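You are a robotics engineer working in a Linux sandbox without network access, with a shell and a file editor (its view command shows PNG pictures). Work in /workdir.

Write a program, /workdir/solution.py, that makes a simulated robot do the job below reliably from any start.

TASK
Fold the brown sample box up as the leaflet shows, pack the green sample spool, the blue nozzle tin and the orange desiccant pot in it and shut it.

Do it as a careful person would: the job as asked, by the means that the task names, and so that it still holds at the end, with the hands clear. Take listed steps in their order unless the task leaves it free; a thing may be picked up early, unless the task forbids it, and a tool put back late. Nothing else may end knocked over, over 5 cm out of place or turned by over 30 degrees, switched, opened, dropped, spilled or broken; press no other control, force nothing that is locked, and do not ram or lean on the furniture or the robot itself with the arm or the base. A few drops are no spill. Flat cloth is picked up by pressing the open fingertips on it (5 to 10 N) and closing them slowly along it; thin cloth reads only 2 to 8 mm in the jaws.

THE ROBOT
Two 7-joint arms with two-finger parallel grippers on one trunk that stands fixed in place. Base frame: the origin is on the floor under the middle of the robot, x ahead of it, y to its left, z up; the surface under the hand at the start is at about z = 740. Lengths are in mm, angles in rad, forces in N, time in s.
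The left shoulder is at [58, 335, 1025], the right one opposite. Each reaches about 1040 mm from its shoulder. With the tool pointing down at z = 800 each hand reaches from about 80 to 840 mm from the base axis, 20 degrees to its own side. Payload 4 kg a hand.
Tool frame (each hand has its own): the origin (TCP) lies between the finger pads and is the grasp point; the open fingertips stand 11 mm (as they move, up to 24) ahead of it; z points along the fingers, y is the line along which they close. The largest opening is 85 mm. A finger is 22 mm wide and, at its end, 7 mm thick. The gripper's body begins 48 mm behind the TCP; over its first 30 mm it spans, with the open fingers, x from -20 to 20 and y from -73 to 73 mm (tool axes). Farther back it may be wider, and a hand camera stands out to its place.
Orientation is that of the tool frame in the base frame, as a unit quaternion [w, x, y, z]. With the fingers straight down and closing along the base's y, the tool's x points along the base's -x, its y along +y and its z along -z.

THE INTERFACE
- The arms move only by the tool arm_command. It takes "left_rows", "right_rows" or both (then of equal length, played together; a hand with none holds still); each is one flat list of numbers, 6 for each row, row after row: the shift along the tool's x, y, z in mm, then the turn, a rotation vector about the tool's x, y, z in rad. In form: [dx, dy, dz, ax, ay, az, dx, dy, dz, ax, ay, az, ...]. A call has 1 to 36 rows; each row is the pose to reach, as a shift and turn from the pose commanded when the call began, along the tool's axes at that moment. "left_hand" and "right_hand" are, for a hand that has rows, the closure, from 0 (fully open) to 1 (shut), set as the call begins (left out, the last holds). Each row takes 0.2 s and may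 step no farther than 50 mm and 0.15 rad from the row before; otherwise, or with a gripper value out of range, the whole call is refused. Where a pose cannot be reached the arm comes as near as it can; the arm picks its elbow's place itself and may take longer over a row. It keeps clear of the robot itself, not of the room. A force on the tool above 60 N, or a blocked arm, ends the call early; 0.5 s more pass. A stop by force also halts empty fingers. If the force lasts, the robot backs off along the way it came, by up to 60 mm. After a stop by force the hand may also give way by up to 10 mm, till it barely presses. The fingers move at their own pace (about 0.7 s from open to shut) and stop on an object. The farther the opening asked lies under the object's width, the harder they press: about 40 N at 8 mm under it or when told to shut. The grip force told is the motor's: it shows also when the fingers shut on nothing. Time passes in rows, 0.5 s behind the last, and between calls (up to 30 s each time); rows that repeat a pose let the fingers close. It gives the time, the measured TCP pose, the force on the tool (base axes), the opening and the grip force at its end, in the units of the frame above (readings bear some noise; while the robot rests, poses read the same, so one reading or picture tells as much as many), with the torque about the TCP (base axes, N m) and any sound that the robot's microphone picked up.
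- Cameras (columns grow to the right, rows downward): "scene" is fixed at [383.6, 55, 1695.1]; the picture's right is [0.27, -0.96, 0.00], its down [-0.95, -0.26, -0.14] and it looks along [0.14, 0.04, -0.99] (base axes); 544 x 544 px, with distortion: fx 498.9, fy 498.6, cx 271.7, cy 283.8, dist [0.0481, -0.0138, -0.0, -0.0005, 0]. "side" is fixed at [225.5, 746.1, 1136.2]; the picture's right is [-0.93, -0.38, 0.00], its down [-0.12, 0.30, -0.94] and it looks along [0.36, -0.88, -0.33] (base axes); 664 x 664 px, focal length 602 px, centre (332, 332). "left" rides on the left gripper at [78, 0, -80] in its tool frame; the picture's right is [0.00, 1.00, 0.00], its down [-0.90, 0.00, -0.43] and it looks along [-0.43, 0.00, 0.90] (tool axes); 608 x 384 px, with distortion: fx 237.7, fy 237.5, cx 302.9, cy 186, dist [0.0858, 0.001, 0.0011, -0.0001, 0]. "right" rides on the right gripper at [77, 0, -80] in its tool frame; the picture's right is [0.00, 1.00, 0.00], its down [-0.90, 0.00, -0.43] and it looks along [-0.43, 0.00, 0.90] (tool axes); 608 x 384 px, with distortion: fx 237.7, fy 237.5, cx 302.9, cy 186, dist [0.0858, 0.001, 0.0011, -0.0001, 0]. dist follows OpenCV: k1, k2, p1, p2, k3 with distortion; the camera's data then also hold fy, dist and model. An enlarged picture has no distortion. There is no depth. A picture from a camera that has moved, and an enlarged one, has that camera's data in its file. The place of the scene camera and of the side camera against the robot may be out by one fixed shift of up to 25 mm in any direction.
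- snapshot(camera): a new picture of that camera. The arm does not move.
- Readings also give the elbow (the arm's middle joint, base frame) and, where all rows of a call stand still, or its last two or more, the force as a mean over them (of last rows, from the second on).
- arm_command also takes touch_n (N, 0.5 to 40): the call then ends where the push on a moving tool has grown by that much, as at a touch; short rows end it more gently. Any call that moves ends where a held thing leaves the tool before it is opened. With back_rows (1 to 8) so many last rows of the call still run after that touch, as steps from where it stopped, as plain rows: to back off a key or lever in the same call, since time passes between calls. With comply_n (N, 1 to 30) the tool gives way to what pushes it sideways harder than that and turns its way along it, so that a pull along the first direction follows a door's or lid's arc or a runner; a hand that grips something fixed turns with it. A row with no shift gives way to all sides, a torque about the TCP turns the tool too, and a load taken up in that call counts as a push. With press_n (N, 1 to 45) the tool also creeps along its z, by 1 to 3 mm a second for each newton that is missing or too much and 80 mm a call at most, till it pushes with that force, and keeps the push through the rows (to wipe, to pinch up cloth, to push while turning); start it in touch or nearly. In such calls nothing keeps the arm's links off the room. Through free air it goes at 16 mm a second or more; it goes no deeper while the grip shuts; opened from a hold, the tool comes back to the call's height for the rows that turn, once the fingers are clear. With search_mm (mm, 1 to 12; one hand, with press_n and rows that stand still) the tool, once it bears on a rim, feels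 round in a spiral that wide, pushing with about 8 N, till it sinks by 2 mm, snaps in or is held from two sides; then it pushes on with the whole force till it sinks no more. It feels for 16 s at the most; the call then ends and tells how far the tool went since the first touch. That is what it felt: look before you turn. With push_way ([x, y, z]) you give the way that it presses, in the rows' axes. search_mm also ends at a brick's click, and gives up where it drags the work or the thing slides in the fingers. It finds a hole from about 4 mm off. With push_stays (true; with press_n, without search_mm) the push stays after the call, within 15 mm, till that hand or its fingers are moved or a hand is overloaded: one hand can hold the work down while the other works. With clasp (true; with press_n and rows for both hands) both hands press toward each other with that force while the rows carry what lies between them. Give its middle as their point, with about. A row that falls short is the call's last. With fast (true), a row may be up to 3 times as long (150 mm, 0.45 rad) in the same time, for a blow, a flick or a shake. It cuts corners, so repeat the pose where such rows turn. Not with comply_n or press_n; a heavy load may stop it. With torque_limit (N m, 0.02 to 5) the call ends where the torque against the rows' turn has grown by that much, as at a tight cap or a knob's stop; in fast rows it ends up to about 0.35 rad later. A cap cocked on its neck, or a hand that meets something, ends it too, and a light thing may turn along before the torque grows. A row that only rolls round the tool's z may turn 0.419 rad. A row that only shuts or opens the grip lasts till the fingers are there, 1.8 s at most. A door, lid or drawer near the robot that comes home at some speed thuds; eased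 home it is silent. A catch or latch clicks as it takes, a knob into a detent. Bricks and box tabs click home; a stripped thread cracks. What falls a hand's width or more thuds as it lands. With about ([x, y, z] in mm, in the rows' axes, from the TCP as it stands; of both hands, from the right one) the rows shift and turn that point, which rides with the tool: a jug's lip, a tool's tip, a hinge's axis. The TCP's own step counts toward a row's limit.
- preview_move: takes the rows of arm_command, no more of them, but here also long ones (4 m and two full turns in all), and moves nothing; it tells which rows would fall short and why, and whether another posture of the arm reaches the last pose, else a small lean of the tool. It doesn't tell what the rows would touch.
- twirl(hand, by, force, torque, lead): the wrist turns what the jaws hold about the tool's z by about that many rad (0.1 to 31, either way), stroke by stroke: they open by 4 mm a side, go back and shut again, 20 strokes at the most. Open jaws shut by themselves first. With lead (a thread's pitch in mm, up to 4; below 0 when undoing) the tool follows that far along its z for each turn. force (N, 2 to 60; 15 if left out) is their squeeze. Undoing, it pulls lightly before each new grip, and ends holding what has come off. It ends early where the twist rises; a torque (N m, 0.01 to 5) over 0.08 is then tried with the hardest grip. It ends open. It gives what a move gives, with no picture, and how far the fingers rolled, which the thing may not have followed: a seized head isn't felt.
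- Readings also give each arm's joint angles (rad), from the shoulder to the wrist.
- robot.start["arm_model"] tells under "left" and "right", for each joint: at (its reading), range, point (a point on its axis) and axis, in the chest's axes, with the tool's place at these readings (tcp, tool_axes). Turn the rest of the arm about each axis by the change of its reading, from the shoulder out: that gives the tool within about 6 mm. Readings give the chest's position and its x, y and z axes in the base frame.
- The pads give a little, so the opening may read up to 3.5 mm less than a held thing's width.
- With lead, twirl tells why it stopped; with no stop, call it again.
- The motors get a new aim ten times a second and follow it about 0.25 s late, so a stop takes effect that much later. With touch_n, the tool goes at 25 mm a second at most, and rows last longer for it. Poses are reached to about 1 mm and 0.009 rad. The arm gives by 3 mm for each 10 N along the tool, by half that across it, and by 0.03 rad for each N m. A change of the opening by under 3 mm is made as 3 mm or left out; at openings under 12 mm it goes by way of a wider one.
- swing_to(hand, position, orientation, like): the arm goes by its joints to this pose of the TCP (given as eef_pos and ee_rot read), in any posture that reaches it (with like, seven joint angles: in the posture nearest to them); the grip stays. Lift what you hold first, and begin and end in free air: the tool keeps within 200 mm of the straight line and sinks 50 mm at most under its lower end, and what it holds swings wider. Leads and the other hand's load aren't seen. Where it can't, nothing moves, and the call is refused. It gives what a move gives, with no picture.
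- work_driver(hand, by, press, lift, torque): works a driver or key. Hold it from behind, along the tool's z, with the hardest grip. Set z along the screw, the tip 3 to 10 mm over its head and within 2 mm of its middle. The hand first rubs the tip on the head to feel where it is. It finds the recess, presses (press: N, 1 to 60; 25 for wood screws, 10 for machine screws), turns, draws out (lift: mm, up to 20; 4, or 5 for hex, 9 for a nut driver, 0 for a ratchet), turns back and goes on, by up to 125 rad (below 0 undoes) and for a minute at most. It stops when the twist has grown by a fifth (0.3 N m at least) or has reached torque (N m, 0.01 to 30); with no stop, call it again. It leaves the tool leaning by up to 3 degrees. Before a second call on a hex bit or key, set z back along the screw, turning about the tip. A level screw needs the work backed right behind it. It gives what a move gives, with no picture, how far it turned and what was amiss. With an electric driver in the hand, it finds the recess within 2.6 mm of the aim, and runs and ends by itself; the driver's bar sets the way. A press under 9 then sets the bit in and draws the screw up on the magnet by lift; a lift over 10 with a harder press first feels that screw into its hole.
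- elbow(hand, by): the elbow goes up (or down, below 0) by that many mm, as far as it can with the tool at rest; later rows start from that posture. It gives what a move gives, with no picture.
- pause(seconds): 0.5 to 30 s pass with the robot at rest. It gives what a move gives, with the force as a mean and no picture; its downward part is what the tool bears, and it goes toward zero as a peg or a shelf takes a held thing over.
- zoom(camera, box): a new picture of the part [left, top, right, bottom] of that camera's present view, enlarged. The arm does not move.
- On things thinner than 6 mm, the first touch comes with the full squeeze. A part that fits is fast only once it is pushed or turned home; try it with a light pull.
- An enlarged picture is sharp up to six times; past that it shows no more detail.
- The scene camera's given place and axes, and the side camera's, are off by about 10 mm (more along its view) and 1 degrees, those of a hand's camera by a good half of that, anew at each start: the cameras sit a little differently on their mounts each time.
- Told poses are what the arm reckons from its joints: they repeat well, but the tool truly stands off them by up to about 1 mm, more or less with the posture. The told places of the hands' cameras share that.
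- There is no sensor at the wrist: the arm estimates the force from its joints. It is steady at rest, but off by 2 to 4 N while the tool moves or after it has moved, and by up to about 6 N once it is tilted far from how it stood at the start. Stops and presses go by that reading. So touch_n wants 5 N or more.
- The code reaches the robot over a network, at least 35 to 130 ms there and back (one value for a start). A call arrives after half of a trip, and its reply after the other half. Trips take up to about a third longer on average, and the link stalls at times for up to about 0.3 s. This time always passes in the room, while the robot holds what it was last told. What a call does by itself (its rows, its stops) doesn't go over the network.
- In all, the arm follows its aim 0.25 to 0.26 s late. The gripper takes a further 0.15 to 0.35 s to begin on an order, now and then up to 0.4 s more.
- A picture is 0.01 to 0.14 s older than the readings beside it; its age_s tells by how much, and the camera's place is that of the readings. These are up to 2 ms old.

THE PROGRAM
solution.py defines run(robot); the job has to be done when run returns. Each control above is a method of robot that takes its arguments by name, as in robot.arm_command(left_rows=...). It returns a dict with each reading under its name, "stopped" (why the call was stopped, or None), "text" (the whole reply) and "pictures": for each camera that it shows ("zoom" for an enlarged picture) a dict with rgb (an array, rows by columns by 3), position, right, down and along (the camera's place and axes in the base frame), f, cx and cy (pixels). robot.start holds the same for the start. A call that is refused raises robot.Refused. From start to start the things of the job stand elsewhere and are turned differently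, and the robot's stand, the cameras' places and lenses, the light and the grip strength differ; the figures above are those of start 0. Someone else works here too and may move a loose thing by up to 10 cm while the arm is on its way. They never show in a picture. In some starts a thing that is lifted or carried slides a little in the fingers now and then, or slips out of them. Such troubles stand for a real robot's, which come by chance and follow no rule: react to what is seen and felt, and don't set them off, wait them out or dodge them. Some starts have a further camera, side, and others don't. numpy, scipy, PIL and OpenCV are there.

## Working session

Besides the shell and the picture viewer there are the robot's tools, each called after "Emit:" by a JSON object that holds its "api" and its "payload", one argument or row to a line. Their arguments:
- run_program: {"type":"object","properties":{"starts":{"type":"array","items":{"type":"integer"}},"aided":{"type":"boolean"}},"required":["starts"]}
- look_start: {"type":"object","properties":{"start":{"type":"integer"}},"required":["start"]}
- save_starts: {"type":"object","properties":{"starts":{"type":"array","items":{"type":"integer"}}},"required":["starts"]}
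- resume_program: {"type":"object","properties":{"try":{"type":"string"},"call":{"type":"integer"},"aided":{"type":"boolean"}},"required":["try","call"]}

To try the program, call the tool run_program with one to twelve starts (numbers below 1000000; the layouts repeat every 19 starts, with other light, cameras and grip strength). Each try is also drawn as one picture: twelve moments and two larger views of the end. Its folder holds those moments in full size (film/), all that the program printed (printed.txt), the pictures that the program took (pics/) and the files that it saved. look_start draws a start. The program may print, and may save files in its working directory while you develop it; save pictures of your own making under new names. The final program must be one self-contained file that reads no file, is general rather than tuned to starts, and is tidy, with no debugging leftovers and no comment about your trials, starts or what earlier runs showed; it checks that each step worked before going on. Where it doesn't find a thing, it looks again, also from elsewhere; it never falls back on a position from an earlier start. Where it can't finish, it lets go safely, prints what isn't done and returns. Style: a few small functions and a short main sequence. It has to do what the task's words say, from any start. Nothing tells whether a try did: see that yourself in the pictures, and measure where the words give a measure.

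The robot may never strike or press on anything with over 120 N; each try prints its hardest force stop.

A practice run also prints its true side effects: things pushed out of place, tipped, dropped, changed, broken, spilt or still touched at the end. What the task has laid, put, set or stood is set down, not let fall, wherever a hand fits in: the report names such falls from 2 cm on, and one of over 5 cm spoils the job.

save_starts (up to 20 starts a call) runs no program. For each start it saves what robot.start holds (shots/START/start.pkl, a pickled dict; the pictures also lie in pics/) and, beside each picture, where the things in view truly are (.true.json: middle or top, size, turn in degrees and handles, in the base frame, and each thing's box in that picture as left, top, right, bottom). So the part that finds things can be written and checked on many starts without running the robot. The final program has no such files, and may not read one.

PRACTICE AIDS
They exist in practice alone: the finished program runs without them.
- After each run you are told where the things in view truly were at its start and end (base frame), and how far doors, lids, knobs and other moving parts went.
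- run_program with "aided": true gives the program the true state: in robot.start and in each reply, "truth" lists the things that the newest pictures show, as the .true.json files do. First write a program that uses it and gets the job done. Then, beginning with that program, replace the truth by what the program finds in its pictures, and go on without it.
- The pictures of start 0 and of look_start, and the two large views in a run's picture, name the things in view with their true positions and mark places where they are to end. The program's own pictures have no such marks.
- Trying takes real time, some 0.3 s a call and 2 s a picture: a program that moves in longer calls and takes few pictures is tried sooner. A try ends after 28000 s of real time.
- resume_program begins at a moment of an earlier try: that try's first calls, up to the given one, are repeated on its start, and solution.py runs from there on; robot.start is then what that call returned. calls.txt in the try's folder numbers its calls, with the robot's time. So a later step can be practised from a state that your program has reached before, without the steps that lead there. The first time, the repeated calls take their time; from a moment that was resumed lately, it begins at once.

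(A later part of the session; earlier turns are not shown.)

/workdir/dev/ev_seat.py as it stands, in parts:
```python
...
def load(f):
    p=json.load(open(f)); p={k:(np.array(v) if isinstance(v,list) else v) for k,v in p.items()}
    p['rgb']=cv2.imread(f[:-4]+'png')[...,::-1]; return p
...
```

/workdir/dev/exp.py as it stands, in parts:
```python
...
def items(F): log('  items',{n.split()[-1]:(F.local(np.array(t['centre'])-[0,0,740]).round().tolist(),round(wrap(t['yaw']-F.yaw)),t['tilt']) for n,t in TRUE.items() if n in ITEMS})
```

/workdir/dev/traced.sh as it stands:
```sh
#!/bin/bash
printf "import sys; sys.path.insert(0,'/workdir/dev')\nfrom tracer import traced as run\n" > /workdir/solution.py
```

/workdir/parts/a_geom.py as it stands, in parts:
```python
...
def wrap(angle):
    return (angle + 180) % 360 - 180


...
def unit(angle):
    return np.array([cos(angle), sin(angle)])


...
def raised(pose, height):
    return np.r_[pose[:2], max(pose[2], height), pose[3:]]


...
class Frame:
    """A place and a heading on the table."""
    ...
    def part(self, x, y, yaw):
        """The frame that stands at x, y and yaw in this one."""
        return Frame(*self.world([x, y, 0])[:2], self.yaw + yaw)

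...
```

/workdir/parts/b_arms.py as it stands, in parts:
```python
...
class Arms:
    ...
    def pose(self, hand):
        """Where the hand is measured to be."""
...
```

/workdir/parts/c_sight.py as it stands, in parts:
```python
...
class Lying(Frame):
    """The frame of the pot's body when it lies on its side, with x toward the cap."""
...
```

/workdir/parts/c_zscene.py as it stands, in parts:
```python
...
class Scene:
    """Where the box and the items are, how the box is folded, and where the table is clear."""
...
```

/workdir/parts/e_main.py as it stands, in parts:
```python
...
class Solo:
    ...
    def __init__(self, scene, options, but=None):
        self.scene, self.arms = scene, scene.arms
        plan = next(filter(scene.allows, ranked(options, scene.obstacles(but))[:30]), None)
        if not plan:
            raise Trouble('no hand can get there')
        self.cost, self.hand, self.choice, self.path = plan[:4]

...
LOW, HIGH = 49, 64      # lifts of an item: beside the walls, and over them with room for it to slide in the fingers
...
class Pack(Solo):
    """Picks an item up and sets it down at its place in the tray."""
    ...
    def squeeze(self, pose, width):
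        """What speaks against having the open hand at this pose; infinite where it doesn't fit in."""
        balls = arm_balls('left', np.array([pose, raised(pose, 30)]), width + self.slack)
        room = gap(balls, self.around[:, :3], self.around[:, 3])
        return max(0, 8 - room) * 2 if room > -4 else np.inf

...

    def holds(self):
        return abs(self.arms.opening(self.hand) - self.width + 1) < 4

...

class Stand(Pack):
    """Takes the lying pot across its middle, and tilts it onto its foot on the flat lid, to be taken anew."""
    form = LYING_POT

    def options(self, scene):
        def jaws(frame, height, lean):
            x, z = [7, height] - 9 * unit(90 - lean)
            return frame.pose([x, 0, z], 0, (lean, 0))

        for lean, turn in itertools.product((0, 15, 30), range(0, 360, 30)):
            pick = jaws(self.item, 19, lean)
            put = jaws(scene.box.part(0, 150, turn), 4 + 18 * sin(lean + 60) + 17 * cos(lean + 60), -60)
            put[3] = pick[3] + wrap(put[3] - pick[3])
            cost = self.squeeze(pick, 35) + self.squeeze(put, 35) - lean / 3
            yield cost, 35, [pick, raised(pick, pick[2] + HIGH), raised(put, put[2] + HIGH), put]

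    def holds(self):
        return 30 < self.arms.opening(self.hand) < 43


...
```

```bash
cd /workdir && cat parts/d_steps.py
```

```text
# ---------------------------------------------------------------- folding the tray

FLOOR = 2.5         # the height at which fingertips bear on flat card
BEAR = 15.          # N with which a finger bears on an edge, so that friction lifts it
SET = 6.            # s for which a crease is held overbent, so that it stays


def chain_end(lengths, bends, short=0.):
    """Where the outer face of a chain of bent panels ends, less short: (out from the crease, up)."""
    slopes = np.cumsum(bends)
    lengths = np.r_[lengths[:-1], lengths[-1] - short]
    return np.array([lengths @ cos(slopes) + 1.5 * sin(slopes[-1]),
                     lengths @ sin(slopes) + 1.5 - 1.5 * cos(slopes[-1])])


def push(slope, along, across):
    """A force toward the crease along a panel at this slope, and across it the way it folds."""
    return across * unit(slope + 90) - along * unit(slope)


def holder_options(box, spots):
    """Ways to press on the card, at one or more points each; the hand leans only along its narrow side."""
    for spot, heading, lean in itertools.product(spots, range(0, 360, 45), (0, -10, 10, -20, 20)):
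        points = np.atleast_2d(spot) + [0, 0, FINGER * abs(sin(lean))]
        yield 0., None, [box.pose(point, heading, lean * unit(heading)) for point in points]


class Team:
    """A step in which one hand holds the card down, and answers each push, while the other works on it.

    Making a team plans the step.  Its bends are those at which the creases should rest afterward.
    """
    height, weight, openings = TRAVEL, 28., (0, 0)      # of the way in; N of the hold; of worker and holder

    def __init__(self, scene, options, holds):
        self.scene, self.arms = scene, scene.arms
        workers, holders = (ranked(ways, scene.obstacles(), self.height) for ways in (options, holds))
        least = 6
        while True:
            self.cost, room, work, hold = best_pair(workers, holders, self.mismatch, least)
            if not work:
                raise Trouble('no room for both hands')
            if scene.allows(hold, work):
                break
            unfit = next((plan for plan in (work, hold) if not scene.allows(plan)), None)
            workers, holders = ([plan for plan in plans if plan is not unfit] for plans in (workers, holders))
            least = least if unfit else room + 5
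        self.hand, self.choice, self.path = work.hand, work.choice, work.path
        self.holder, (self.spot, *self.later) = hold.hand, hold.path

    def mismatch(self, choice, hold):
        return 0.

    def holding(self, force=(0, 0, 0)):
        return pressing(self.holder, self.spot, [-force[0], -force[1], -self.weight])

    def begin(self):
        self.arms.enter(self.holder, self.spot, self.openings[1], self.height)
        self.arms.move({self.holder: [raised(self.spot, 60)]})
        self.scene.confirm()
        self.arms.move({self.holder: [raised(self.spot, 12), self.spot, self.holding()]})
        self.arms.enter(self.hand, self.path[0], self.openings[0], self.height)

    def stroke(self, steps, opening=None):
        """Runs the working hand through (pose, force), while the other holds against it."""
        work = np.array([pressing(self.hand, pose, force) for pose, force in steps])
        work[:, 3] += 360 * np.round((self.path[0][3] - work[:, 3]) / 360)
        self.arms.move({self.hand: work, self.holder: [self.holding(force) for _, force in steps]},
                       None if opening is None else {self.hand: opening})

    def glide(self, poses, opening=None):
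        self.stroke([(pose, np.zeros(3)) for pose in poses], opening)

    def end(self):
        """Lets go, and leaves by the way that the hands came."""
        for hand, opening in zip((self.hand, self.holder), self.openings):
            if self.arms.opening(hand) < opening - 5:
                self.arms.grip(hand, opening)
        with contextlib.suppress(Trouble):
            if self.arms.away(self.hand):
                way_back = self.arms.aim[self.hand], self.path[0]
                self.arms.move({self.hand: [raised(pose, self.height) for pose in way_back]})
            self.arms.park(self.hand, height=self.height)
        if self.arms.aim[self.holder][2] < self.spot[2]:
            self.arms.move({self.holder: [self.spot]})
        self.arms.park(self.holder, self.hand, height=self.height)

    def done(self):
        return all(abs(self.scene.bends[name] - bend) < 18 for name, bend in self.bends.items())


def at_crease(crease, choice, place, force=(0, 0), tilt=0.):
    """The pose and force for shut fingers whose inner lower edge is at place, (out, up) from the crease."""
    spot, heading, lean = choice[0], choice[1], np.add(choice[2], [tilt, 0])
    axes = tool_axes([0, 0, 0, heading, *lean])
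    tip = [place[0], spot, place[1] + 7 * abs(axes[2, 1])] + FINGER * axes[:, 0] * np.sign(axes[0, 0])
    return crease.pose(tip, heading, lean), spin([force[0], 0, force[1]], crease.yaw)


class Fold(Team):
    """Folds a chain of panels about a crease whose frame has x pointing out along the flat card."""
    shares, slope, grip, force = [1], 60, 7, 8

    def __init__(self, scene, crease, spots, holds):
        self.crease, self.length = crease, sum(self.lengths)
        reach = [(self.length + 7, 0), (self.length / 2, self.length / 2), chain_end(self.lengths, self.shapes[-1], 8)]
        usable = [spot for spot in spots if not scene.brink(crease.world([self.length, spot, 0]))]
        choices = itertools.product(usable, (0, 180), itertools.product((0, -8), (0, -12, 12, -22, 22)))
        options = [(abs(choice[0]) / 25 - choice[2][0] / 2, choice,
                    [at_crease(crease, choice, place)[0] for place in reach]) for choice in choices]
        super().__init__(scene, options, holder_options(scene.box, [(*hold, FLOOR) for hold in holds]))

    def mismatch(self, choice, hold):
        return abs(self.crease.local(hold[:3])[1] - choice[0]) / 12

    def trace(self, points):
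        self.stroke([at_crease(self.crease, self.choice, *point) for point in points])

    def feel_edge(self, force):
        """Bears on the flat panel's edge and sets the crease by where that is."""
        start, edge = self.length + 7, (self.length, 0)
        self.trace([((start, 10),), ((start, 4),), ((start, 0), (0, -5))])
        for _ in range(3):
            self.trace([(edge, (-force, -5))] * 2)
            expected, _ = at_crease(self.crease, self.choice, edge)
            miss = (self.arms.pose(self.hand) - expected)[:2] @ unit(self.crease.yaw)
            self.crease = self.crease.part(miss, 0, 0)
            if abs(miss) < 2:
                return
        raise Trouble('no edge where the panel should end')

    def lift(self):
        """Lifts the edge by friction, far enough to leave it standing off the table."""
        for force in (BEAR, BEAR + 3, BEAR + 6):
            self.feel_edge(force)
            points = [(chain_end(self.lengths, np.multiply(self.shares, s)), push(s, force, min(s / 6 - 2, 3)))
                      for s in np.arange(0, self.slope + 1, 5)]
            self.trace(points[:7])
            held = np.linalg.norm(self.arms.give(self.hand)) > 4
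            if held:
                self.trace(points[7:])
                self.arms.wait(2)
            (out, up), far = points[-1 if held else 6][0], self.length + 7
            self.trace([((out + 10, up + 2),), ((far, up * 0.7),), ((far, 1),)])
            if held:
                return
        raise Trouble('the edge slips off the fingers')

    def bend(self):
        """Pushes the panels through their shapes, reaching past the edge, and holds the last."""
        points = []
        for bends in self.shapes:
            slope = sum(bends)
            place = chain_end(self.lengths, bends, self.grip * (slope >= 90)) - [0, self.grip * (slope < 90)]
            points.append((np.maximum(place, [-np.inf, 1]), push(slope, 4 * max(0, cos(slope)), 4)))
        self.trace(points + [(points[-1][0], push(slope, 0, self.force))])
        self.arms.wait(SET)
        self.trace([(place,) for place, _ in points[:len(points) // 4:-1]])

    def work(self):
        if sum(max(0, self.scene.bends.get(name, 0)) for name in self.bends) < 40:
            self.lift()
        else:
            self.trace([((self.length + 7, 1),)])
        self.bend()


class Side(Fold):
    lengths, grip, force, shapes = [41.3], 8, 10, np.linspace([20], [153], 12)

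    def __init__(self, scene, side):
        sign, self.bends = SIDES[side], {f'{side} side': 88, f'{side} front ear': -24, f'{side} back ear': -24}
        super().__init__(scene, scene.box.part(91.5 * sign, 0, 90 - 90 * sign), (0, -30, 30),
                         [(-55 * sign, y) for y in (-30, 0, 30)])


class Ears(Team):
    """Swings in the two ears of a side, and sets that side upright again."""

    def __init__(self, scene, side):
        self.box, self.sign = scene.box, SIDES[side]
        self.bends = {f'{side} front ear': 86, f'{side} back ear': 86}
        leans = [(0, 0)] + [lean * unit(way) for lean in (10, 20) for way in range(0, 360, 45)]
        options = [(0., choice, [pose for end in (-1, 1) for pose in self.sweep(choice, end)[::2]])
                   for choice in itertools.product(range(0, 360, 45), leans)]
        super().__init__(scene, options, holder_options(self.box, [(-50 * self.sign, y, FLOOR) for y in (-25, 0, 25)]))

    def touching(self, choice, point, way):
        """The pose of shut fingers beside an upright panel that passes through the point and faces this way."""
        point, out = np.array([point, [*unit(way), 0]]) * [self.sign, 1, 1]
        x, y, z = out @ tool_axes([0, 0, 0, choice[0], *choice[1]])
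        return self.box.pose(point + out * (1.5 + FINGER * abs(x) + 9 * abs(y) + 25 * max(0, z)), *choice)

    def sweep(self, choice, end):
        """Poses that swing an ear round; the fingers rise and roll toward its root, so as not to drag it down."""
        angles = np.linspace(-55, 156, 15)
        share = ramp(angles, 25, 115)
        points = np.c_[[92.5, 65.7 * end] + ((44 - 17 * share) * unit(end * (angles + 90))).T, 10 + 17 * share]
        return [self.touching(choice, point, end * angle) for point, angle in zip(points, angles)]

    def work(self):
        for end in (-1, 1):
            poses = self.sweep(self.choice, end)
            self.glide([raised(poses[0], 62)] + poses)
            self.arms.wait(SET)
            self.glide(poses[:7:-1] + [raised(poses[8], 62)])
        nudge = (110, 62), (110, 26), *[(88, 26)] * 3, (110, 26)
        self.glide([self.touching(self.choice, [x, 0, z], 0) for x, z in nudge])

    def done(self):
        return all(self.scene.ear(name) > 60 for name in self.bends)


class Front(Fold):
    """Raises the front wall with its top and the inner wall."""
    lengths, shares, slope, grip, force = [41.1, 6.8, 38.1], (0, 0.7, 0.3), 65, 16, 4
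    shapes = [(0, 15, 3), (0, 24, 6), (8, 32, 10), (20, 38, 13), (35, 40, 13), (50, 40, 13), (70, 36, 12), (92, 32, 8)]
    bends = {'front wall': 49, 'wall top': 24, 'inner wall': 7}

    def __init__(self, scene):
        super().__init__(scene, scene.box.part(0, -69, -90), (0, -20, 20), [(x, 45) for x in (-30, 0, 30)])

    def work(self):
        super().work()
        self.trace([((60, 50),)])


def drawback(opening):
    """How far the open fingertips stand behind the shut ones."""
    return 57 * (cos(5.9) - np.sqrt(1 - (opening / 114 - sin(5.9)) ** 2))


def straddling(crease, choice, place, opening, lean):
    """The pose of open jaws, leaning outward, whose inner pad ends at place, (out, up) from the crease."""
    spot, heading, aside = choice
    out, up = place + opening / 2 * unit(-lean) - drawback(opening) * unit(90 - lean)
    return crease.pose([out, spot, up], heading, (lean, aside))


class Lock(Team):
    """One hand rolls the inner wall over the ears and pinches it; the other then presses its tabs home."""
    height, openings, bends = 110., (44, 0), {'front wall': 90, 'wall top': 84, 'inner wall': 96}
    # Bends of the three creases and the hand's lean, for each opening of the jaws.
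    stages = [[((30, 24, 7), 10), ((49, 24, 7), 14), ((70, 30, 15), 20), ((86, 30, 18), 25), ((86, 36, 30), 25),
               ((87, 45, 45), 25)],
              [((90, 55, 55), 25)], [((90, 65, 63), 22)], [((90, 74, 68), 12)], [((90, 82, 71), 2)]]

    def __init__(self, scene):
        self.crease = scene.box.part(0, -69, -90)
        options = [(0., choice, [self.rolling(choice, *shape)[0] for stage in self.stages for shape in stage])
                   for choice in itertools.product((-35, 35), (-90, 90), (0, -10, 10))]
        holds = holder_options(scene.box, [[(x / 2, 45, FLOOR), (x, -64, 44)] for x in (-72, 72)])
        # A fingertip that leans outward would bear on the wall itself, and not drive the tabs down.
        super().__init__(scene, options, [hold for hold in holds if hold[2][0][4:] @ unit(self.crease.yaw) < 1])

    def rolling(self, choice, bends, lean):
        """The pose, force and opening that hold the panels in this shape."""
        place = chain_end(Front.lengths, bends, 8) + 7 * np.clip((180 - lean - sum(bends)) / 15, 0, 1) * unit(-lean)
        opening = 44 if sum(bends) < 180 else (1.5 - place[0]) / cos(lean)
        return straddling(self.crease, choice, place, opening, lean), [0, 0, 3 * min(0, cos(sum(bends)))], opening

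    def pinch(self, opening, pull=0.):
        """Moves the jaws on the doubled wall, low down, while the hand pulls it outward."""
        width = self.arms.opening(self.hand)
        pose = straddling(self.crease, self.choice, np.array([1.5 - width, 6]), width, 0)
        self.stroke([(pose, spin([pull, 0, 0], self.crease.yaw))] * 4, opening)

    def work(self):
        self.arms.clicks = 0
        for stage in self.stages:
            steps = [self.rolling(self.choice, *shape) for shape in stage]
            self.stroke([step[:2] for step in steps + steps[-1:] * 2], steps[-1][2])
        self.pinch(29)
        for _ in range(8):
            self.pinch(0, 14)
            if self.arms.opening(self.hand) < 12.5:
                break
            self.pinch(self.arms.opening(self.hand) + 4, 14)
        self.pinch(0)
        floor, self.spot = self.spot, self.later[0]
        self.arms.move({self.holder: [floor, raised(floor, 62), raised(self.spot, 62), self.spot, self.holding()]})
        for self.weight in (30, 36, 42, 48):
            self.pinch(15)
            if self.arms.clicks >= 2:
                return
            self.pinch(0)
        self.pinch(70)
        raise Trouble('the tabs do not click')

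    def done(self):
        return self.arms.clicks >= 2 or super().done()


# ---------------------------------------------------------------- folding the lid

class Wing(Fold):
    lengths, shapes = [31], np.linspace([20], [157], 13)

    def __init__(self, scene, side):
        sign, self.bends = SIDES[side], {f'{side} wing': 94}
        super().__init__(scene, scene.box.part(86.8 * sign, 187, 90 - 90 * sign), (0, -12, 12),
                         [(-48 * sign, y) for y in (160, 187, 210)])


class Flap(Fold):
    """Bends the flap only so far that it springs against the front wall, which keeps the lid shut."""
    lengths, shapes, bends = [32.4], np.linspace([20], [95], 13), {'flap': 59}

    def __init__(self, scene):
        super().__init__(scene, scene.box.part(0, 238, 90), (0, -40, 40), [(x, 135) for x in (-50, 0, 50)])


BACK = 41.2         # the back wall's height


class Back(Team):
    """One hand holds a side wall; the other swings the back wall up by a wing, which keeps the lid straight."""
    height, weight, openings, bends = 185., 0., (30, 24), {'back wall': 40}

    def __init__(self, scene):
        self.crease = scene.box.part(0, 69, 90)
        options = [(0., choice, [self.on_wing(choice, bend) for bend in (0, 45, 90)])
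                   for choice in itertools.product((-85.5, 85.5), (0, 180))]
        holds = [(0., None, [scene.box.pose([x, -28, 24], heading, (0, -lean))])
                 for x, heading, lean in itertools.product((-91.5, 91.5), (-90, 90), (20, 35))]
        super().__init__(scene, options, holds)

    def on_wing(self, choice, bend, off=0.):
        """The pose of jaws on a wing when the back wall stands at this angle, or drawn off it."""
        spot, heading = choice
        lean = 42 - 0.8 * bend
        out, up = chain_end([BACK + 62], [bend]) + 18 * unit(bend + 90) + off * unit(90 - lean)
        return self.crease.pose([out, spot, up], heading, (lean, 0))

    def swing(self, bends, opening=None):
        self.glide([self.on_wing(self.choice, bend) for bend in bends], opening)

    def work(self):
        self.arms.grip(self.holder, 0)
        self.swing([0])
        self.swing([0] * 4, 0)
        self.swing(range(0, 91, 6))
        self.arms.wait(SET)
        self.swing(range(90, 50, -6))
        self.swing([54] * 4, 30)
        self.glide([self.on_wing(self.choice, 54, 40)])


class Shut(Team):
    """One hand rolls the lid over; the other backs the front wall, then tucks the flap in."""
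    height, weight, bends = 185., 0., {'back wall': 87, 'lid': 92, 'flap': 89}
    # Bends of the back wall and the lid, how far from its crease the lid is pushed, the hand's lean and its push.
    roll = [(16, 0, 145, 45, 0), (20, 0, 104, 45, 0), (40, 0, 104, 45, 0), (55, 4, 100, 45, 0), (70, 8, 100, 40, 0),
            (72, 8, 36, 35, 0), (80, 9, 36, 28, 1), (90, 12, 36, 20, 2), (90, 25, 36, 15, 4), (90, 40, 36, 10, 4),
            (90, 52, 36, 8, 4), (89, 66, 36, 8, 4)]
    press = [(88, 78, 36, 0, 9), *[(88, 85, 36, 0, 13)] * 4]
    # The way of the other finger, (out, up) from the front wall's foot, its lean and its push.
    tuck = [((12, 28), 20, 0), ((0.5, 28), 20, 0), ((16, 36), 0, 0), ((16, 62), 0, 0), ((7, 62), 0, 0), ((0, 54), 0, 3),
            ((-5, 49), 0, 4), ((-10, 45), 0, 5), ((-5, 45), 0, 0)]

    def __init__(self, scene):
        self.crease, self.front = scene.box.part(0, 69, 90), scene.box.part(0, -69, -90)
        choices = [(0, 0, (0, aside)) for aside in (0, -10, 10)]
        options = [(0., choice, [self.closing(choice, *shape)[0] for shape in self.roll[::2] + self.press[-1:]])
                   for choice in choices]
        holds = [(0., None, [at_crease(self.front, choice, place, tilt=lean)[0] for place, lean, _ in self.tuck])
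                 for choice in choices]
        super().__init__(scene, options, holds)

    def closing(self, choice, wall, lid, reach, tilt, force):
        return at_crease(self.crease, choice, chain_end([BACK, reach], [wall, lid]), push(wall + lid, 0, force), tilt)

    def close(self, shapes):
        self.stroke([self.closing(self.choice, *shape) for shape in shapes])

    def work(self):
        way = [pressing(self.holder, pose, spin([-force, 0, 0], self.front.yaw))
               for pose, (*_, force) in zip(self.later, self.tuck[1:])]
        self.spot = way[0]
        self.close(self.roll)
        self.scene.bends.update({'back wall': 46, 'lid': 38})       # where the lid would spring back to
        self.arms.move({self.holder: way[1:-1]})
        self.spot = way[-2]
        self.close(self.press)
        self.spot = way[-1]
        self.close(self.press[1:] + [(88, 82, 36, 0, 6)])
        self.arms.move({self.holder: [way[4], way[1]]})
        self.spot = way[1]
        self.close(self.roll[-2:-1])

    def done(self):
        return super().done() and not self.scene.in_sight
```

```bash
cd /workdir && cat dev/laytest.py dev/load.py dev/rebuild.py dev/tracer.py; ls runs | tail -30; cat solution.py
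```

```text
"""Lays the pot on its side at random places, and lets the real code stand it up."""
import tracer
from tracer import *
class Lay(Pack):
    def __init__(s,scene,goal): s.goal=goal; super().__init__(scene,POT,True)
    def options(s,scene):
        def jaws(frame,height,lean,x0=0):
            x,z=[x0,height]-9*unit(90-lean); return frame.pose([x,0,z],0,(lean,0))
        for lean,turn in itertools.product((-60,-45,-30),range(0,360,30)):
            pick=jaws(s.item.part(0,0,turn),20,lean); put=jaws(s.goal,23,min(35,lean+90)); put[3]=pick[3]+wrap(put[3]-pick[3])
            yield s.squeeze(pick,35)+lean/2,35,[pick,raised(pick,pick[2]+HIGH),raised(put,put[2]+HIGH),put]
    def work(s): super().work(); s.scene.stowed.discard(POT)
    def done(s): return True
def lay(S,rng,inbox=False):
    for _ in range(60):
        xy=S.box.world([rng.uniform(-5,12),rng.uniform(-10,30),0])[:2] if inbox else rng.uniform(S.top[0]+50,np.minimum(S.top[1]-50,[780,999]))
        goal=Frame(*xy,rng.uniform(0,360)); x,y,_=S.box.local(goal.origin)
        if not inbox and (abs(x)<150 and abs(y)<130 or any(np.linalg.norm(f.origin-goal.origin)<85 for n,f in S.items.items() if n!=POT)): continue
        try: step=Lay(S,goal)
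        except Trouble: continue
        log('LAY',xy,round(wrap(goal.yaw))); LAST['yaw']=goal.yaw; return load.attempt(S,step)
def rig(robot,count=4):
    install(); R=Robot(robot); A=Arms(R); S=Scene(A); A.park(*HANDS); S.survey(); rng=np.random.default_rng(int(S.box.origin[0]*1000))
    try:
        for k in range(count):
            if not isinstance(S.items.get(POT),Lying): lay(S,rng)
            for _ in range(3):
                if POT not in S.items: log('search'); S.search(POT)
                if not isinstance(S.items[POT],Lying): break
                try: load.attempt(S,Stand(S,POT,_>0))
                except Trouble as t: log('PLAN',t); return
    except Exception: log(traceback.format_exc())
def collect(robot,count=14):
    """Moves the lying pot about, by the truth, and saves pictures of it."""
    install(); R=Robot(robot); A=Arms(R); S=Scene(A); A.park(*HANDS); S.survey(); rng=np.random.default_rng(int(S.box.origin[0]*1000))
    load.print=lambda *a:None
    def true(guess):
        t=TRUE[POT]; y=t['yaw']+90; y+=180*(abs(wrap(y-guess))>90); return Frame(*t['centre'][:2],y).part(-3.5,0,0)
    class Shift(Pack):
        form=LYING_POT
        def options(s,scene):
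            for h in (0,180):
                pick=s.item.pose([4,0,9],h); put=goal.pose([4,0,12],h); put[3]=pick[3]+wrap(put[3]-pick[3])
                yield 0,35,[pick,raised(pick,60),raised(put,60),put]
        def holds(s): return True
        def done(s): return True
        def begin(s):
            s.arms.enter(s.hand,s.path[0],57); s.arms.move({s.hand:[s.path[1]]*2}); s.scene.view(s.hand); out[-1]['hover']=pack(LAST[s.hand]); out[-1]['hand']=s.hand
    out=[]
    try:
        for _ in range(4):
            if TRUE[POT]['tilt']<45: lay(S,rng)
        guess=LAST['yaw']
        for k in range(count):
            S.items[POT]=f=true(guess); wide=LAST['scene']
            out.append(dict(wide=pack(wide),true=np.r_[f.origin[:2],f.yaw],tilt=TRUE[POT]['tilt'],state=state(S)))
            for _ in range(80):
                goal=Frame(*rng.uniform(S.top[0]+45,np.minimum(S.top[1]-50,[790,999])),rng.uniform(0,360))
                if any(np.linalg.norm(g.origin-goal.origin)<85 for n,g in S.items.items() if n!=POT): continue
                try: step=Shift(S,POT,True); break
                except Trouble: pass
            load.attempt(S,step); guess=goal.yaw
            pickle.dump(out,open('lying.pkl','wb'))
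    except Exception: log(traceback.format_exc())
import glob
for _f in sorted(glob.glob('/workdir/parts/*.py')): exec(compile(open(_f).read(),_f,'exec'))
np.set_printoptions(precision=1,suppress=True,linewidth=200)
"""Rebuilds the scene of an unaided run from its pictures, up to the nth zoom, for resume_program."""
import tracer
from tracer import *
import resurvey
def rebuild(robot,run,steps):
    F=resurvey.Fake(run); F.survey()
    for aims in steps:
        while 'zoom' not in F.fs[1]: F.fs.pop(0)
        if isinstance(aims,Frame): F.box=aims; aims={}
        F.look(aims); F.bends.update(aims)
    install(); robot.start=dict(robot.pause(seconds=0.5)); R=Robot(robot); S=Scene(Arms(R))
    for h in HANDS: S.arms.aim[h]=np.r_[PARK[h],S.arms.aim[h][3],0,0]
    S.box,S.bends,S.top,S.items,S.lenses=F.box,F.bends,F.top,F.items,F.lenses
    return S
def side(s): return {f'{s} side': 88, f'{s} front ear': -24, f'{s} back ear': -24}
"""Runs the real program with logging against the truth (when aided)."""
import load
from exp import *
import time,traceback,json
N=[0]; LAST={}
def tb():
    b=TRUE.get('brown sample box'); return b and Frame(*b['centre'][:2],b['yaw'])
NAMES={'lid flap':'flap','left lid wing':'left wing','right lid wing':'right wing'}
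def true_bends(): return {NAMES.get(n,n):t['now'] for n,t in TRUE.items() if 'now' in t}
class Robot:
    def __init__(s,r): s.r=r; s.start=r.start; s.Refused=r.Refused; take(r.start); s.clock=0; s.n=0
    def __getattr__(s,name):
        def f(**k):
            r=getattr(s.r,name)(**k); s.n+=1; LAST['new']=take(r) if name in('snapshot','zoom') else {}; s.clock=r.get('clock',s.clock)
            if name in('snapshot','zoom'): c='zoom' if name=='zoom' else k['camera']; LAST[c]=r['pictures'][c]; LAST[c+'_new']=LAST['new']
            if name=='preview_move' and 'short by' in r['text']: LAST['fails']=LAST.get('fails',0)+1
            if name=='swing_to': log(f'   ! #{s.n} swing',k['hand'],np.array(r[k['hand']+'_joint angles']),f't{s.clock:.0f}')
            for hd in HANDS:
                J=r.get(hd+'_joint angles')
                if J is not None:
                    if (J[1]<0)!=LAST.get(hd+'flip',False): log(f'   ! #{s.n} {hd} j2 now {J[1]:.2f}',np.array(J),r[hd+'_eef_pos'],r[hd+'_elbow'])
                    LAST[hd+'flip']=J[1]<0
                    if name=='arm_command': print(s.n,hd,*J,*r[hd+'_eef_pos'],*r[hd+'_ee_rot'],*r[hd+'_elbow'],file=open('joints.txt','a'))
            h=re.findall('heard:.*',r['text'])
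            if r.get('stopped') or h or ('short by' in r['text'] and name!='preview_move'): log(f"   t{s.clock:.0f} #{s.n}",(r.get('stopped') or '')[:70],*h,*[x[:120] for x in re.findall('.*short by.*',r['text'])])
            return r
        return f
def pack(p): return {**p,'rgb':cv2.imencode('.png',p['rgb'])[1]}
def state(S): return dict(box=np.r_[S.box.origin[:2],S.box.yaw],bends=dict(S.bends),top=S.top,stowed=set(S.stowed),items={n:np.r_[f.origin[:2],f.yaw] for n,f in S.items.items()},lenses={c:(l.error.copy(),l.white) for c,l in S.lenses.items()},aim={h:a.copy() for h,a in S.arms.aim.items()})
def install():
    look=Scene.look
    def look2(S,aims={}):
        before=state(S); t=time.time()
        try: look(S,aims)
        finally:
            R=S.arms.robot; T=tb(); B=true_bends(); new=set(LAST.get('scene_new',{}))|set(LAST.get('zoom_new',{})); new={NAMES.get(n,n) for n in new}
            pickle.dump(dict(before=before,after=state(S),aims=aims,wide=pack(LAST['scene']),close=pack(LAST.get('zoom',LAST['scene'])),true=dict(TRUE),new=new),open(f'look{R.n:03d}.pkl','wb'))
            d=lambda f,g:np.r_[g.local(f.origin)[:2],wrap(f.yaw-g.yaw)]
            msg=f'  look t{R.clock:.0f} #{R.n} box {np.r_[S.box.origin[:2],S.box.yaw]}'
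            if T: msg+=f' err {d(S.box,T)} '+' '.join(f"{short(n)}={B[n]:.0f}"+(f'~{S.bends[n]:.0f}' if n in aims else '') for n in B if n in aims or (abs(B[n])>1.5 and abs(B[n]-LAST.get('B',{}).get(n,0))>4))
            else: msg+=' '+' '.join(f'{short(n)}~{S.bends[n]:.0f}' for n in aims)
            LAST['B']=B
            for n in ITEMS:
                f=S.items.get(n); t=TRUE.get(n)
                if not f: msg+=f' NO {n[-4:]}'
                elif t and np.linalg.norm(f.origin[:2]-t['centre'][:2])>5: msg+=f" {n[-4:]} off {f.origin[:2]-t['centre'][:2]}"
                if t and t.get('tilt',0)>10: msg+=f" {n[-4:]} tilt {t['tilt']} yaw {t['yaw']}"
                if isinstance(f,Lying): msg+=f' LYING {wrap(f.yaw):.0f}'
            log(msg)
    Scene.look=look2
    att=load.attempt
    def att2(S,step):
        log(type(step).__name__,getattr(step,'name',''),step.hand,f'{step.cost:.0f}',f"previews refused {LAST.pop('fails',0)}",step.choice if step.choice is not None else '',*(['room',LAST['room'][0]] if isinstance(step,Team) else []))
        ok=att(S,step)
        if not ok: log('  NOT DONE')
        if isinstance(step,Pack) and tb() and step.name in TRUE: log('   at',tb().local(np.array(TRUE[step.name]['centre'])-[0,0,740]))
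        if isinstance(step,(Shut,Seat)) and tb(): log('   END',' '.join(f"{short(n)}={t['now']:.0f}"+(f"@{t['centre'][2]-740:.0f}" if short(n) in('flap','lid') else '') for n,t in TRUE.items() if 'now' in t and short(n) in ('flap','lid','bw','top','iw','LLW','RLW')))
        return ok
    load.attempt=att2
    fi=load.find_item
    def fi2(view,item,lk,middle,stray):
        f=fi(view,item,lk,middle,stray)
        if stray<30:
            n=([n for n in ITEMS if ITEMS[n] is item]+[POT])[0]; t=TRUE.get(n)
            view.known=0*view.known; log('   hover',round(match(view,lk,[item.shape],f.origin if f else middle,2 if f else 14,[f.yaw if f else 0])[1],2),f and (f.origin[:2]-middle[:2]),t and f and f.origin[:2]-t['centre'][:2])
        return f
    load.find_item=fi2
    bp=load.best_pair
    def bp2(*a):
        r=bp(*a); LAST['room']=r[2] and (round(r[1]),r[2].hand,r[2].path[0].round(),r[3].path[0].round()); return r
    load.best_pair=bp2
    load.print=lambda *a:log('  !',*a)
def traced(robot):
    install()
    try: load.run(Robot(robot))
    except Exception: log(traceback.format_exc())
def restore(robot,run,n):
    """The scene as it was after look n of that run."""
    install(); d=pickle.load(open(glob.glob(f'/workdir/runs/{run}*/look{n:03d}.pkl')[0],'rb'))['after']
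    robot.start=dict(robot.pause(seconds=0.5)); R=Robot(robot); R.n=n+1; A=Arms(R); A.aim=d['aim']; S=Scene(A)
    S.box=Frame(*d['box']); S.bends=d['bends']; S.top=d['top']; S.stowed=d.get('stowed',set()); S.items={n:Frame(*v) for n,v in d['items'].items()}
    for c,(e,w) in d['lenses'].items(): S.lenses[c].error,S.lenses[c].white=e,w
    return S

def spyglass(S,names,point=(0,-66,30),size=120,cam='side'):
    """Logs true bends after every stroke."""
    R=S.arms.robot; stroke=Team.stroke
    def lk(tag=''):
        new=view(R.r,S.box.world(point),size,cam); B=true_bends(); R.n+=1
        log(f'    t{R.clock:.0f}',tag,' '.join(f"{short(n)}={B[n]:.0f}"+('' if n in {NAMES.get(k,k) for k in new} else '?') for n in names if n in B),*[f'{h[0]} {spin(S.arms.give(h),-S.box.yaw)} w{S.arms.opening(h):.1f}/{S.arms.reading[h+"_gripper_force"]:.0f}N' for h in HANDS if S.arms.opening(h)>2 or not getattr(S,'brief',0)])
    def st(T,*a,**k): stroke(T,*a,**k); lk()
    Team.stroke=st; return lk
133_start1073
133_start1103
133_start1113
133_start1116
133_start1124
133_start1128
134_start103
135_start103
136_start103
137_start100
137_start101
137_start104
137_start105
137_start106
137_start107
137_start108
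137_start95
137_start96
137_start97
137_start98
137_start99
138_start107
139_start107
140_start103
140_start107
140_start95
141_start1038
141_start1073
141_start1116
141_start96
import sys; sys.path.insert(0,'/workdir/dev')
from laytest import collect as run
```

```bash
cd /workdir && sed -i 's/return 30 < self.arms.opening(self.hand) < 43/return 24 < self.arms.opening(self.hand) < 46/; s/scene.obstacles(but))\[:30\]/scene.obstacles(but))[:80]/' parts/e_main.py && cat > /tmp/plan_t.py <<'E'
import sys,time,pickle,glob; sys.path.insert(0,'/workdir/dev')
import load
from load import *
d=pickle.load(open('/workdir/runs/141_start96/lying.pkl','rb'))[-1]['state']
S=Scene.__new__(Scene); S.arms=None
S.box=Frame(*d['box']); S.bends={}; S.top=d['top']; S.stowed=set(); S.items={n:Frame(*v) for n,v in d['items'].items()}
print(d['box'],d['top'],d['items'])
for n in (SPOOL,TIN):
    t=time.time(); 
    try: p=Pack(S,n,False); print(n,p.cost,time.time()-t)
    except Trouble as e: print(n,e,time.time()-t)
for x,y in [(749,-29),(780,0),(760,-200),(700,150),(800,-100),(350,-250),(330,200)]:
    out=[]
    for yaw in range(0,360,45):
        S.items[POT]=Lying(x,y,yaw)
        try: p=Stand(S,POT,False); out.append(round(p.cost))
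        except Trouble as e: out.append(None)
    S.items[POT]=Frame(x,y,0)
    try: p=round(Pack(S,POT,False).cost)
    except Trouble: p=None
    print(x,y,out,p)
E
python3 /tmp/plan_t.py
```

```text
Traceback (most recent call last):
  File "/tmp/plan_t.py", line 4, in <module>
    d=pickle.load(open('/workdir/runs/141_start96/lying.pkl','rb'))[-1]['state']
                  ~~~~^^^^^^^^^^^^^^^^^^^^^^^^^^^^^^^^^^^^^^^^^^^^
FileNotFoundError: [Errno 2] No such file or directory: '/workdir/runs/141_start96/lying.pkl'
```

```bash
cd /workdir && ls runs/141_start96 | head; f=$(ls runs/141_start96/look*.pkl | head -1); sed -i "s#^d=pickle.*#d=pickle.load(open('/workdir/$f','rb'))['after']#" /tmp/plan_t.py && python3 /tmp/plan_t.py
```

```text
calls.txt
film
film.png
joints.txt
log.txt
look022.pkl
look035.pkl
pics
printed.txt
solution.py
[496.8  44.7 -94.4] [[ 308.7 -261.2]
 [ 800.7  328.8]] {'blue nozzle tin': array([ 515.7, -197.2,   30. ]), 'green sample spool': array([533.7, 222.8,   0. ]), 'orange desiccant pot': array([ 361.7, -185.2,    0. ])}
green sample spool 3.3846567986645972 0.7852277755737305
blue nozzle tin 4.748485613030846 0.10689878463745117
749 -29 [None, None, None, 16, 15, 16, None, None] 14
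780 0 [None, None, None, None, 16, None, None, None] 20
760 -200 [None, None, None, 14, 17, 15, None, None] 14
700 150 [None, 27, 14, 15, 21, 14, 27, 28] 5
800 -100 [None, None, None, None, None, None, None, None] None
350 -250 [13, 13, 13, 20, 19, 24, 13, 13] 4
330 200 [12, 12, 23, 18, 20, 17, 12, 17] 3
```

```bash
cd /workdir && python3 - <<'E'
p='parts/e_main.py'; s=open(p).read()
old=s[s.index('class Stand(Pack):'):s.index('    def holds(self):\n        return 24')]
new='''class Stand(Pack):
    """Takes the lying pot across its middle, and tilts it onto its foot on the flat lid, to be taken anew."""
    form = LYING_POT
    leans = (30, -60), (15, -60), (0, -60), (-24, -24)      # at pick and put; the last only fetches a far pot

    def options(self, scene):
        def jaws(frame, height, lean):
            x, z = [7, height] - 9 * unit(90 - lean)
            return frame.pose([x, 0, z], 0, (lean, 0))

        for (first, last), turn in itertools.product(self.leans, range(0, 360, 30)):
            pick, tilt = jaws(self.item, 19, first), first - last
            put = jaws(scene.box.part(0, 150, turn), 4 + 18 * sin(tilt) + 17 * cos(tilt), last)
            put[3] = pick[3] + wrap(put[3] - pick[3])
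            cost = self.squeeze(pick, 35) + self.squeeze(put, 35) + (90 - tilt) / 2
            yield cost, 35, [pick, raised(pick, pick[2] + HIGH), raised(put, put[2] + HIGH), put]

'''
open(p,'w').write(s.replace(old,new))
E
python3 /tmp/plan_t.py; dev/traced.sh; cat dev/logs.sh
```

```text
[496.8  44.7 -94.4] [[ 308.7 -261.2]
 [ 800.7  328.8]] {'blue nozzle tin': array([ 515.7, -197.2,   30. ]), 'green sample spool': array([533.7, 222.8,   0. ]), 'orange desiccant pot': array([ 361.7, -185.2,    0. ])}
green sample spool 3.3846567986645972 0.7633512020111084
blue nozzle tin 4.748485613030846 0.11638927459716797
749 -29 [None, 68, None, 26, 25, 26, None, 68] 14
780 0 [None, None, None, None, 26, None, None, None] 20
760 -200 [None, None, None, 24, 27, 25, None, None] 14
700 150 [56, 42, 24, 25, 32, 24, 42, 43] 5
800 -100 [None, None, None, None, None, None, None, None] None
350 -250 [23, 23, 23, 30, 31, 39, 23, 23] 4
330 200 [22, 22, 38, 31, 33, 30, 22, 30] 3
#!/bin/bash
# prints the logs of the newest (or given) run number
n=${1:-$(ls /workdir/runs | sort | tail -1 | cut -d_ -f1)}
for d in /workdir/runs/${n}_*; do echo "== $(basename $d)"; cat $d/log.txt; done; date
```

Emit:
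{"api": "run_program", "payload": {
  "starts": [107,83]
}}

```text
start 107: the program ran to its end; ended at 544 s after 303 calls; force stops 0; side effects: none; picture: runs/142_start107/film.png
truly, at the start (base frame, mm): brown sample box middle [520.0, 80.0, 741.0], turned -94.0 degrees; green sample spool middle [473.0, 338.0, 752.0], turned -23.0 degrees; brown sample box inside top [521.0, 80.0, 743.0], turned -94.0 degrees; blue nozzle tin middle [523.0, -150.0, 750.0], turned -20.0 degrees; orange desiccant pot middle [645.0, -144.0, 754.0], turned -12.0 degrees; brown sample box right side middle [511.0, -32.0, 741.0], turned to 0.0 degrees (shut 90.0, open 0.0); brown sample box right back ear middle [600.0, -38.0, 741.0], turned to 0.0 degrees (shut 90.0, open 0.0); brown sample box right front ear middle [420.0, -25.0, 741.0], turned to -0.0 degrees (shut 90.0, open 0.0); brown sample box right lid wing middle [688.0, -35.0, 741.0], turned to 0.0 degrees (shut 90.0, open 0.0); brown sample box back wall middle [609.0, 73.0, 741.0], turned to -0.0 degrees (shut 90.0, open 0.0); brown sample box left front ear middle [437.0, 198.0, 741.0], turned to -0.0 degrees (shut 90.0, open 0.0); brown sample box front wall middle [430.0, 86.0, 741.0], turned to -0.0 degrees (shut 90.0, open 0.0); brown sample box left side middle [528.0, 192.0, 741.0], turned to 0.0 degrees (shut 90.0, open 0.0); brown sample box wall top middle [406.0, 88.0, 741.0], turned to -0.0 degrees (shut 90.0, open 0.0); brown sample box lid middle [693.0, 67.0, 741.0], turned to -0.0 degrees (shut 90.0, open 0.0); brown sample box inner wall middle [383.0, 90.0, 741.0], turned to -0.0 degrees (shut 90.0, open 0.0)
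truly, at the end (base frame, mm): brown sample box middle [508.0, -41.0, 741.0], turned 0.0 degrees; green sample spool middle [465.0, -31.0, 755.0], turned 65.0 degrees; brown sample box inside top [508.0, -39.0, 743.0], turned 0.0 degrees; blue nozzle tin middle [559.0, -36.0, 753.0], turned 88.0 degrees; orange desiccant pot middle [517.0, -21.0, 757.0], turned 77.0 degrees; brown sample box lid flap middle [509.0, 214.0, 742.0], turned to 0.3 degrees (shut 90.0, open 0.0); brown sample box left lid wing middle [407.0, 137.0, 744.0], turned to 8.6 degrees (shut 90.0, open 0.0); brown sample box left front ear middle [442.0, -106.0, 762.0], turned to 89.5 degrees (shut 90.0, open 0.0); brown sample box lid middle [509.0, 134.0, 741.0], turned to 0.0 degrees (shut 90.0, open 0.0); brown sample box wall top middle [507.0, -107.0, 782.0], turned to 91.9 degrees (shut 90.0, open 0.0); brown sample box front wall middle [507.0, -110.0, 762.0], turned to 89.3 degrees (shut 90.0, open 0.0); brown sample box inner wall middle [507.0, -103.0, 762.0], turned to 87.1 degrees (shut 90.0, open 0.0); yellow cloth middle [662.0, 579.0, 758.0], its own corners [[591.0, 650.0, 743.0], [661.0, 572.0, 743.0], [787.0, 534.0, 743.0], [594.0, 566.0, 743.0]], 25% lying open; brown sample box left side middle [416.0, -40.0, 762.0], turned to 90.5 degrees (shut 90.0, open 0.0); brown sample box right front ear middle [573.0, -107.0, 762.0], turned to 89.5 degrees (shut 90.0, open 0.0); brown sample box right lid wing middle [611.0, 136.0, 742.0], turned to 0.4 degrees (shut 90.0, open 0.0)
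truly, parts that move: brown sample box right side turns from 90 (shut) to 0 (open) degrees: 0 at the start, 0 to 152.8 on the way, 90.5 at the end; brown sample box right back ear turns from 90 (shut) to 0 (open) degrees: 0 at the start, -53 to 152.4 on the way, 88.2 at the end; brown sample box right front ear turns from 90 (shut) to 0 (open) degrees: -0 at the start, -53.1 to 148 on the way, 89.5 at the end; brown sample box right lid wing turns from 90 (shut) to 0 (open) degrees: 0 at the start, 0 to 0.4 on the way, 0.4 at the end; brown sample box back wall turns from 90 (shut) to 0 (open) degrees: -0 at the start, -0.7 to 0.3 on the way, -0 at the end; brown sample box left front ear turns from 90 (shut) to 0 (open) degrees: -0 at the start, -51.2 to 138.9 on the way, 89.5 at the end; brown sample box front wall turns from 90 (shut) to 0 (open) degrees: -0 at the start, -0.1 to 91 on the way, 89.3 at the end; brown sample box left side turns from 90 (shut) to 0 (open) degrees: 0 at the start, 0 to 152.4 on the way, 90.5 at the end

start 83: the program ran to its end; ended at 708 s after 373 calls; force stops 0; side effects: none; picture: runs/142_start83/film.png
truly, at the start (base frame, mm): brown sample box middle [601.0, -5.0, 741.0], turned -81.0 degrees; green sample spool middle [617.0, 187.0, 752.0], turned 175.0 degrees; brown sample box inside top [603.0, -5.0, 743.0], turned -81.0 degrees; blue nozzle tin middle [484.0, -224.0, 750.0], turned 10.0 degrees; orange desiccant pot middle [632.0, -207.0, 754.0], turned 23.0 degrees; brown sample box left front ear middle [494.0, 92.0, 741.0], turned to -0.0 degrees (shut 90.0, open 0.0); brown sample box left side middle [584.0, 106.0, 741.0], turned to 0.0 degrees (shut 90.0, open 0.0); brown sample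 box left back ear middle [672.0, 119.0, 741.0], turned to 0.0 degrees (shut 90.0, open 0.0); brown sample box front wall middle [513.0, -19.0, 741.0], turned to -0.0 degrees (shut 90.0, open 0.0); brown sample box wall top middle [489.0, -22.0, 741.0], turned to -0.0 degrees (shut 90.0, open 0.0); brown sample box inner wall middle [466.0, -26.0, 741.0], turned to 0.0 degrees (shut 90.0, open 0.0); brown sample box back wall middle [690.0, 8.0, 741.0], turned to -0.0 degrees (shut 90.0, open 0.0); brown sample box right front ear middle [528.0, -130.0, 741.0], turned to -0.0 degrees (shut 90.0, open 0.0); brown sample box left lid wing middle [761.0, 123.0, 741.0], turned to 0.0 degrees (shut 90.0, open 0.0); brown sample box right side middle [618.0, -116.0, 741.0], turned to 0.0 degrees (shut 90.0, open 0.0); brown sample box lid middle [774.0, 21.0, 741.0], turned to -0.0 degrees (shut 90.0, open 0.0)
truly, at the end (base frame, mm): brown sample box middle [509.0, -45.0, 741.0], turned 1.0 degrees; green sample spool middle [463.0, -36.0, 755.0], turned -109.0 degrees; brown sample box inside top [509.0, -43.0, 743.0], turned 1.0 degrees; blue nozzle tin middle [561.0, -37.0, 753.0], turned 90.0 degrees; orange desiccant pot middle [516.0, -23.0, 757.0], turned 96.0 degrees; brown sample box left front ear middle [445.0, -112.0, 762.0], turned to 89.5 degrees (shut 90.0, open 0.0); brown sample box wall top middle [511.0, -111.0, 782.0], turned to 91.5 degrees (shut 90.0, open 0.0); brown sample box front wall middle [511.0, -114.0, 762.0], turned to 89.3 degrees (shut 90.0, open 0.0); yellow cloth middle [663.0, 479.0, 758.0], its own corners [[591.0, 550.0, 743.0], [661.0, 472.0, 743.0], [788.0, 434.0, 743.0], [594.0, 466.0, 743.0]], 25% lying open; brown sample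 box inner wall middle [511.0, -107.0, 762.0], turned to 87.5 degrees (shut 90.0, open 0.0); brown sample box lid flap middle [511.0, -102.0, 763.0], turned to 85.1 degrees (shut 90.0, open 0.0); brown sample box left side middle [418.0, -47.0, 762.0], turned to 89.3 degrees (shut 90.0, open 0.0); brown sample box left lid wing middle [422.0, -42.0, 766.0], turned to 88.7 degrees (shut 90.0, open 0.0); brown sample box right front ear middle [577.0, -109.0, 762.0], turned to 89.5 degrees (shut 90.0, open 0.0); brown sample box lid middle [509.0, -38.0, 781.0], turned to 94.4 degrees (shut 90.0, open 0.0); brown sample box left back ear middle [440.0, 20.0, 762.0], turned to 89.3 degrees (shut 90.0, open 0.0)
truly, parts that move: brown sample box left front ear turns from 90 (shut) to 0 (open) degrees: -0 at the start, -50.4 to 141 on the way, 89.5 at the end; brown sample box left side turns from 90 (shut) to 0 (open) degrees: 0 at the start, 0 to 152.1 on the way, 89.3 at the end; brown sample box left back ear turns from 90 (shut) to 0 (open) degrees: 0 at the start, -50.3 to 140.5 on the way, 89.3 at the end; brown sample box front wall turns from 90 (shut) to 0 (open) degrees: -0 at the start, -0.2 to 91 on the way, 89.3 at the end; brown sample box wall top turns from 90 (shut) to 0 (open) degrees: -0 at the start, -0 to 97.9 on the way, 91.5 at the end; brown sample box inner wall turns from 90 (shut) to 0 (open) degrees: 0 at the start, 0 to 109.2 on the way, 87.5 at the end; brown sample box back wall turns from 90 (shut) to 0 (open) degrees: -0 at the start, -0.3 to 90.7 on the way, 87 at the end; brown sample box right front ear turns from 90 (shut) to 0 (open) degrees: -0 at the start, -47.2 to 142.9 on the way, 89.5 at the end
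```

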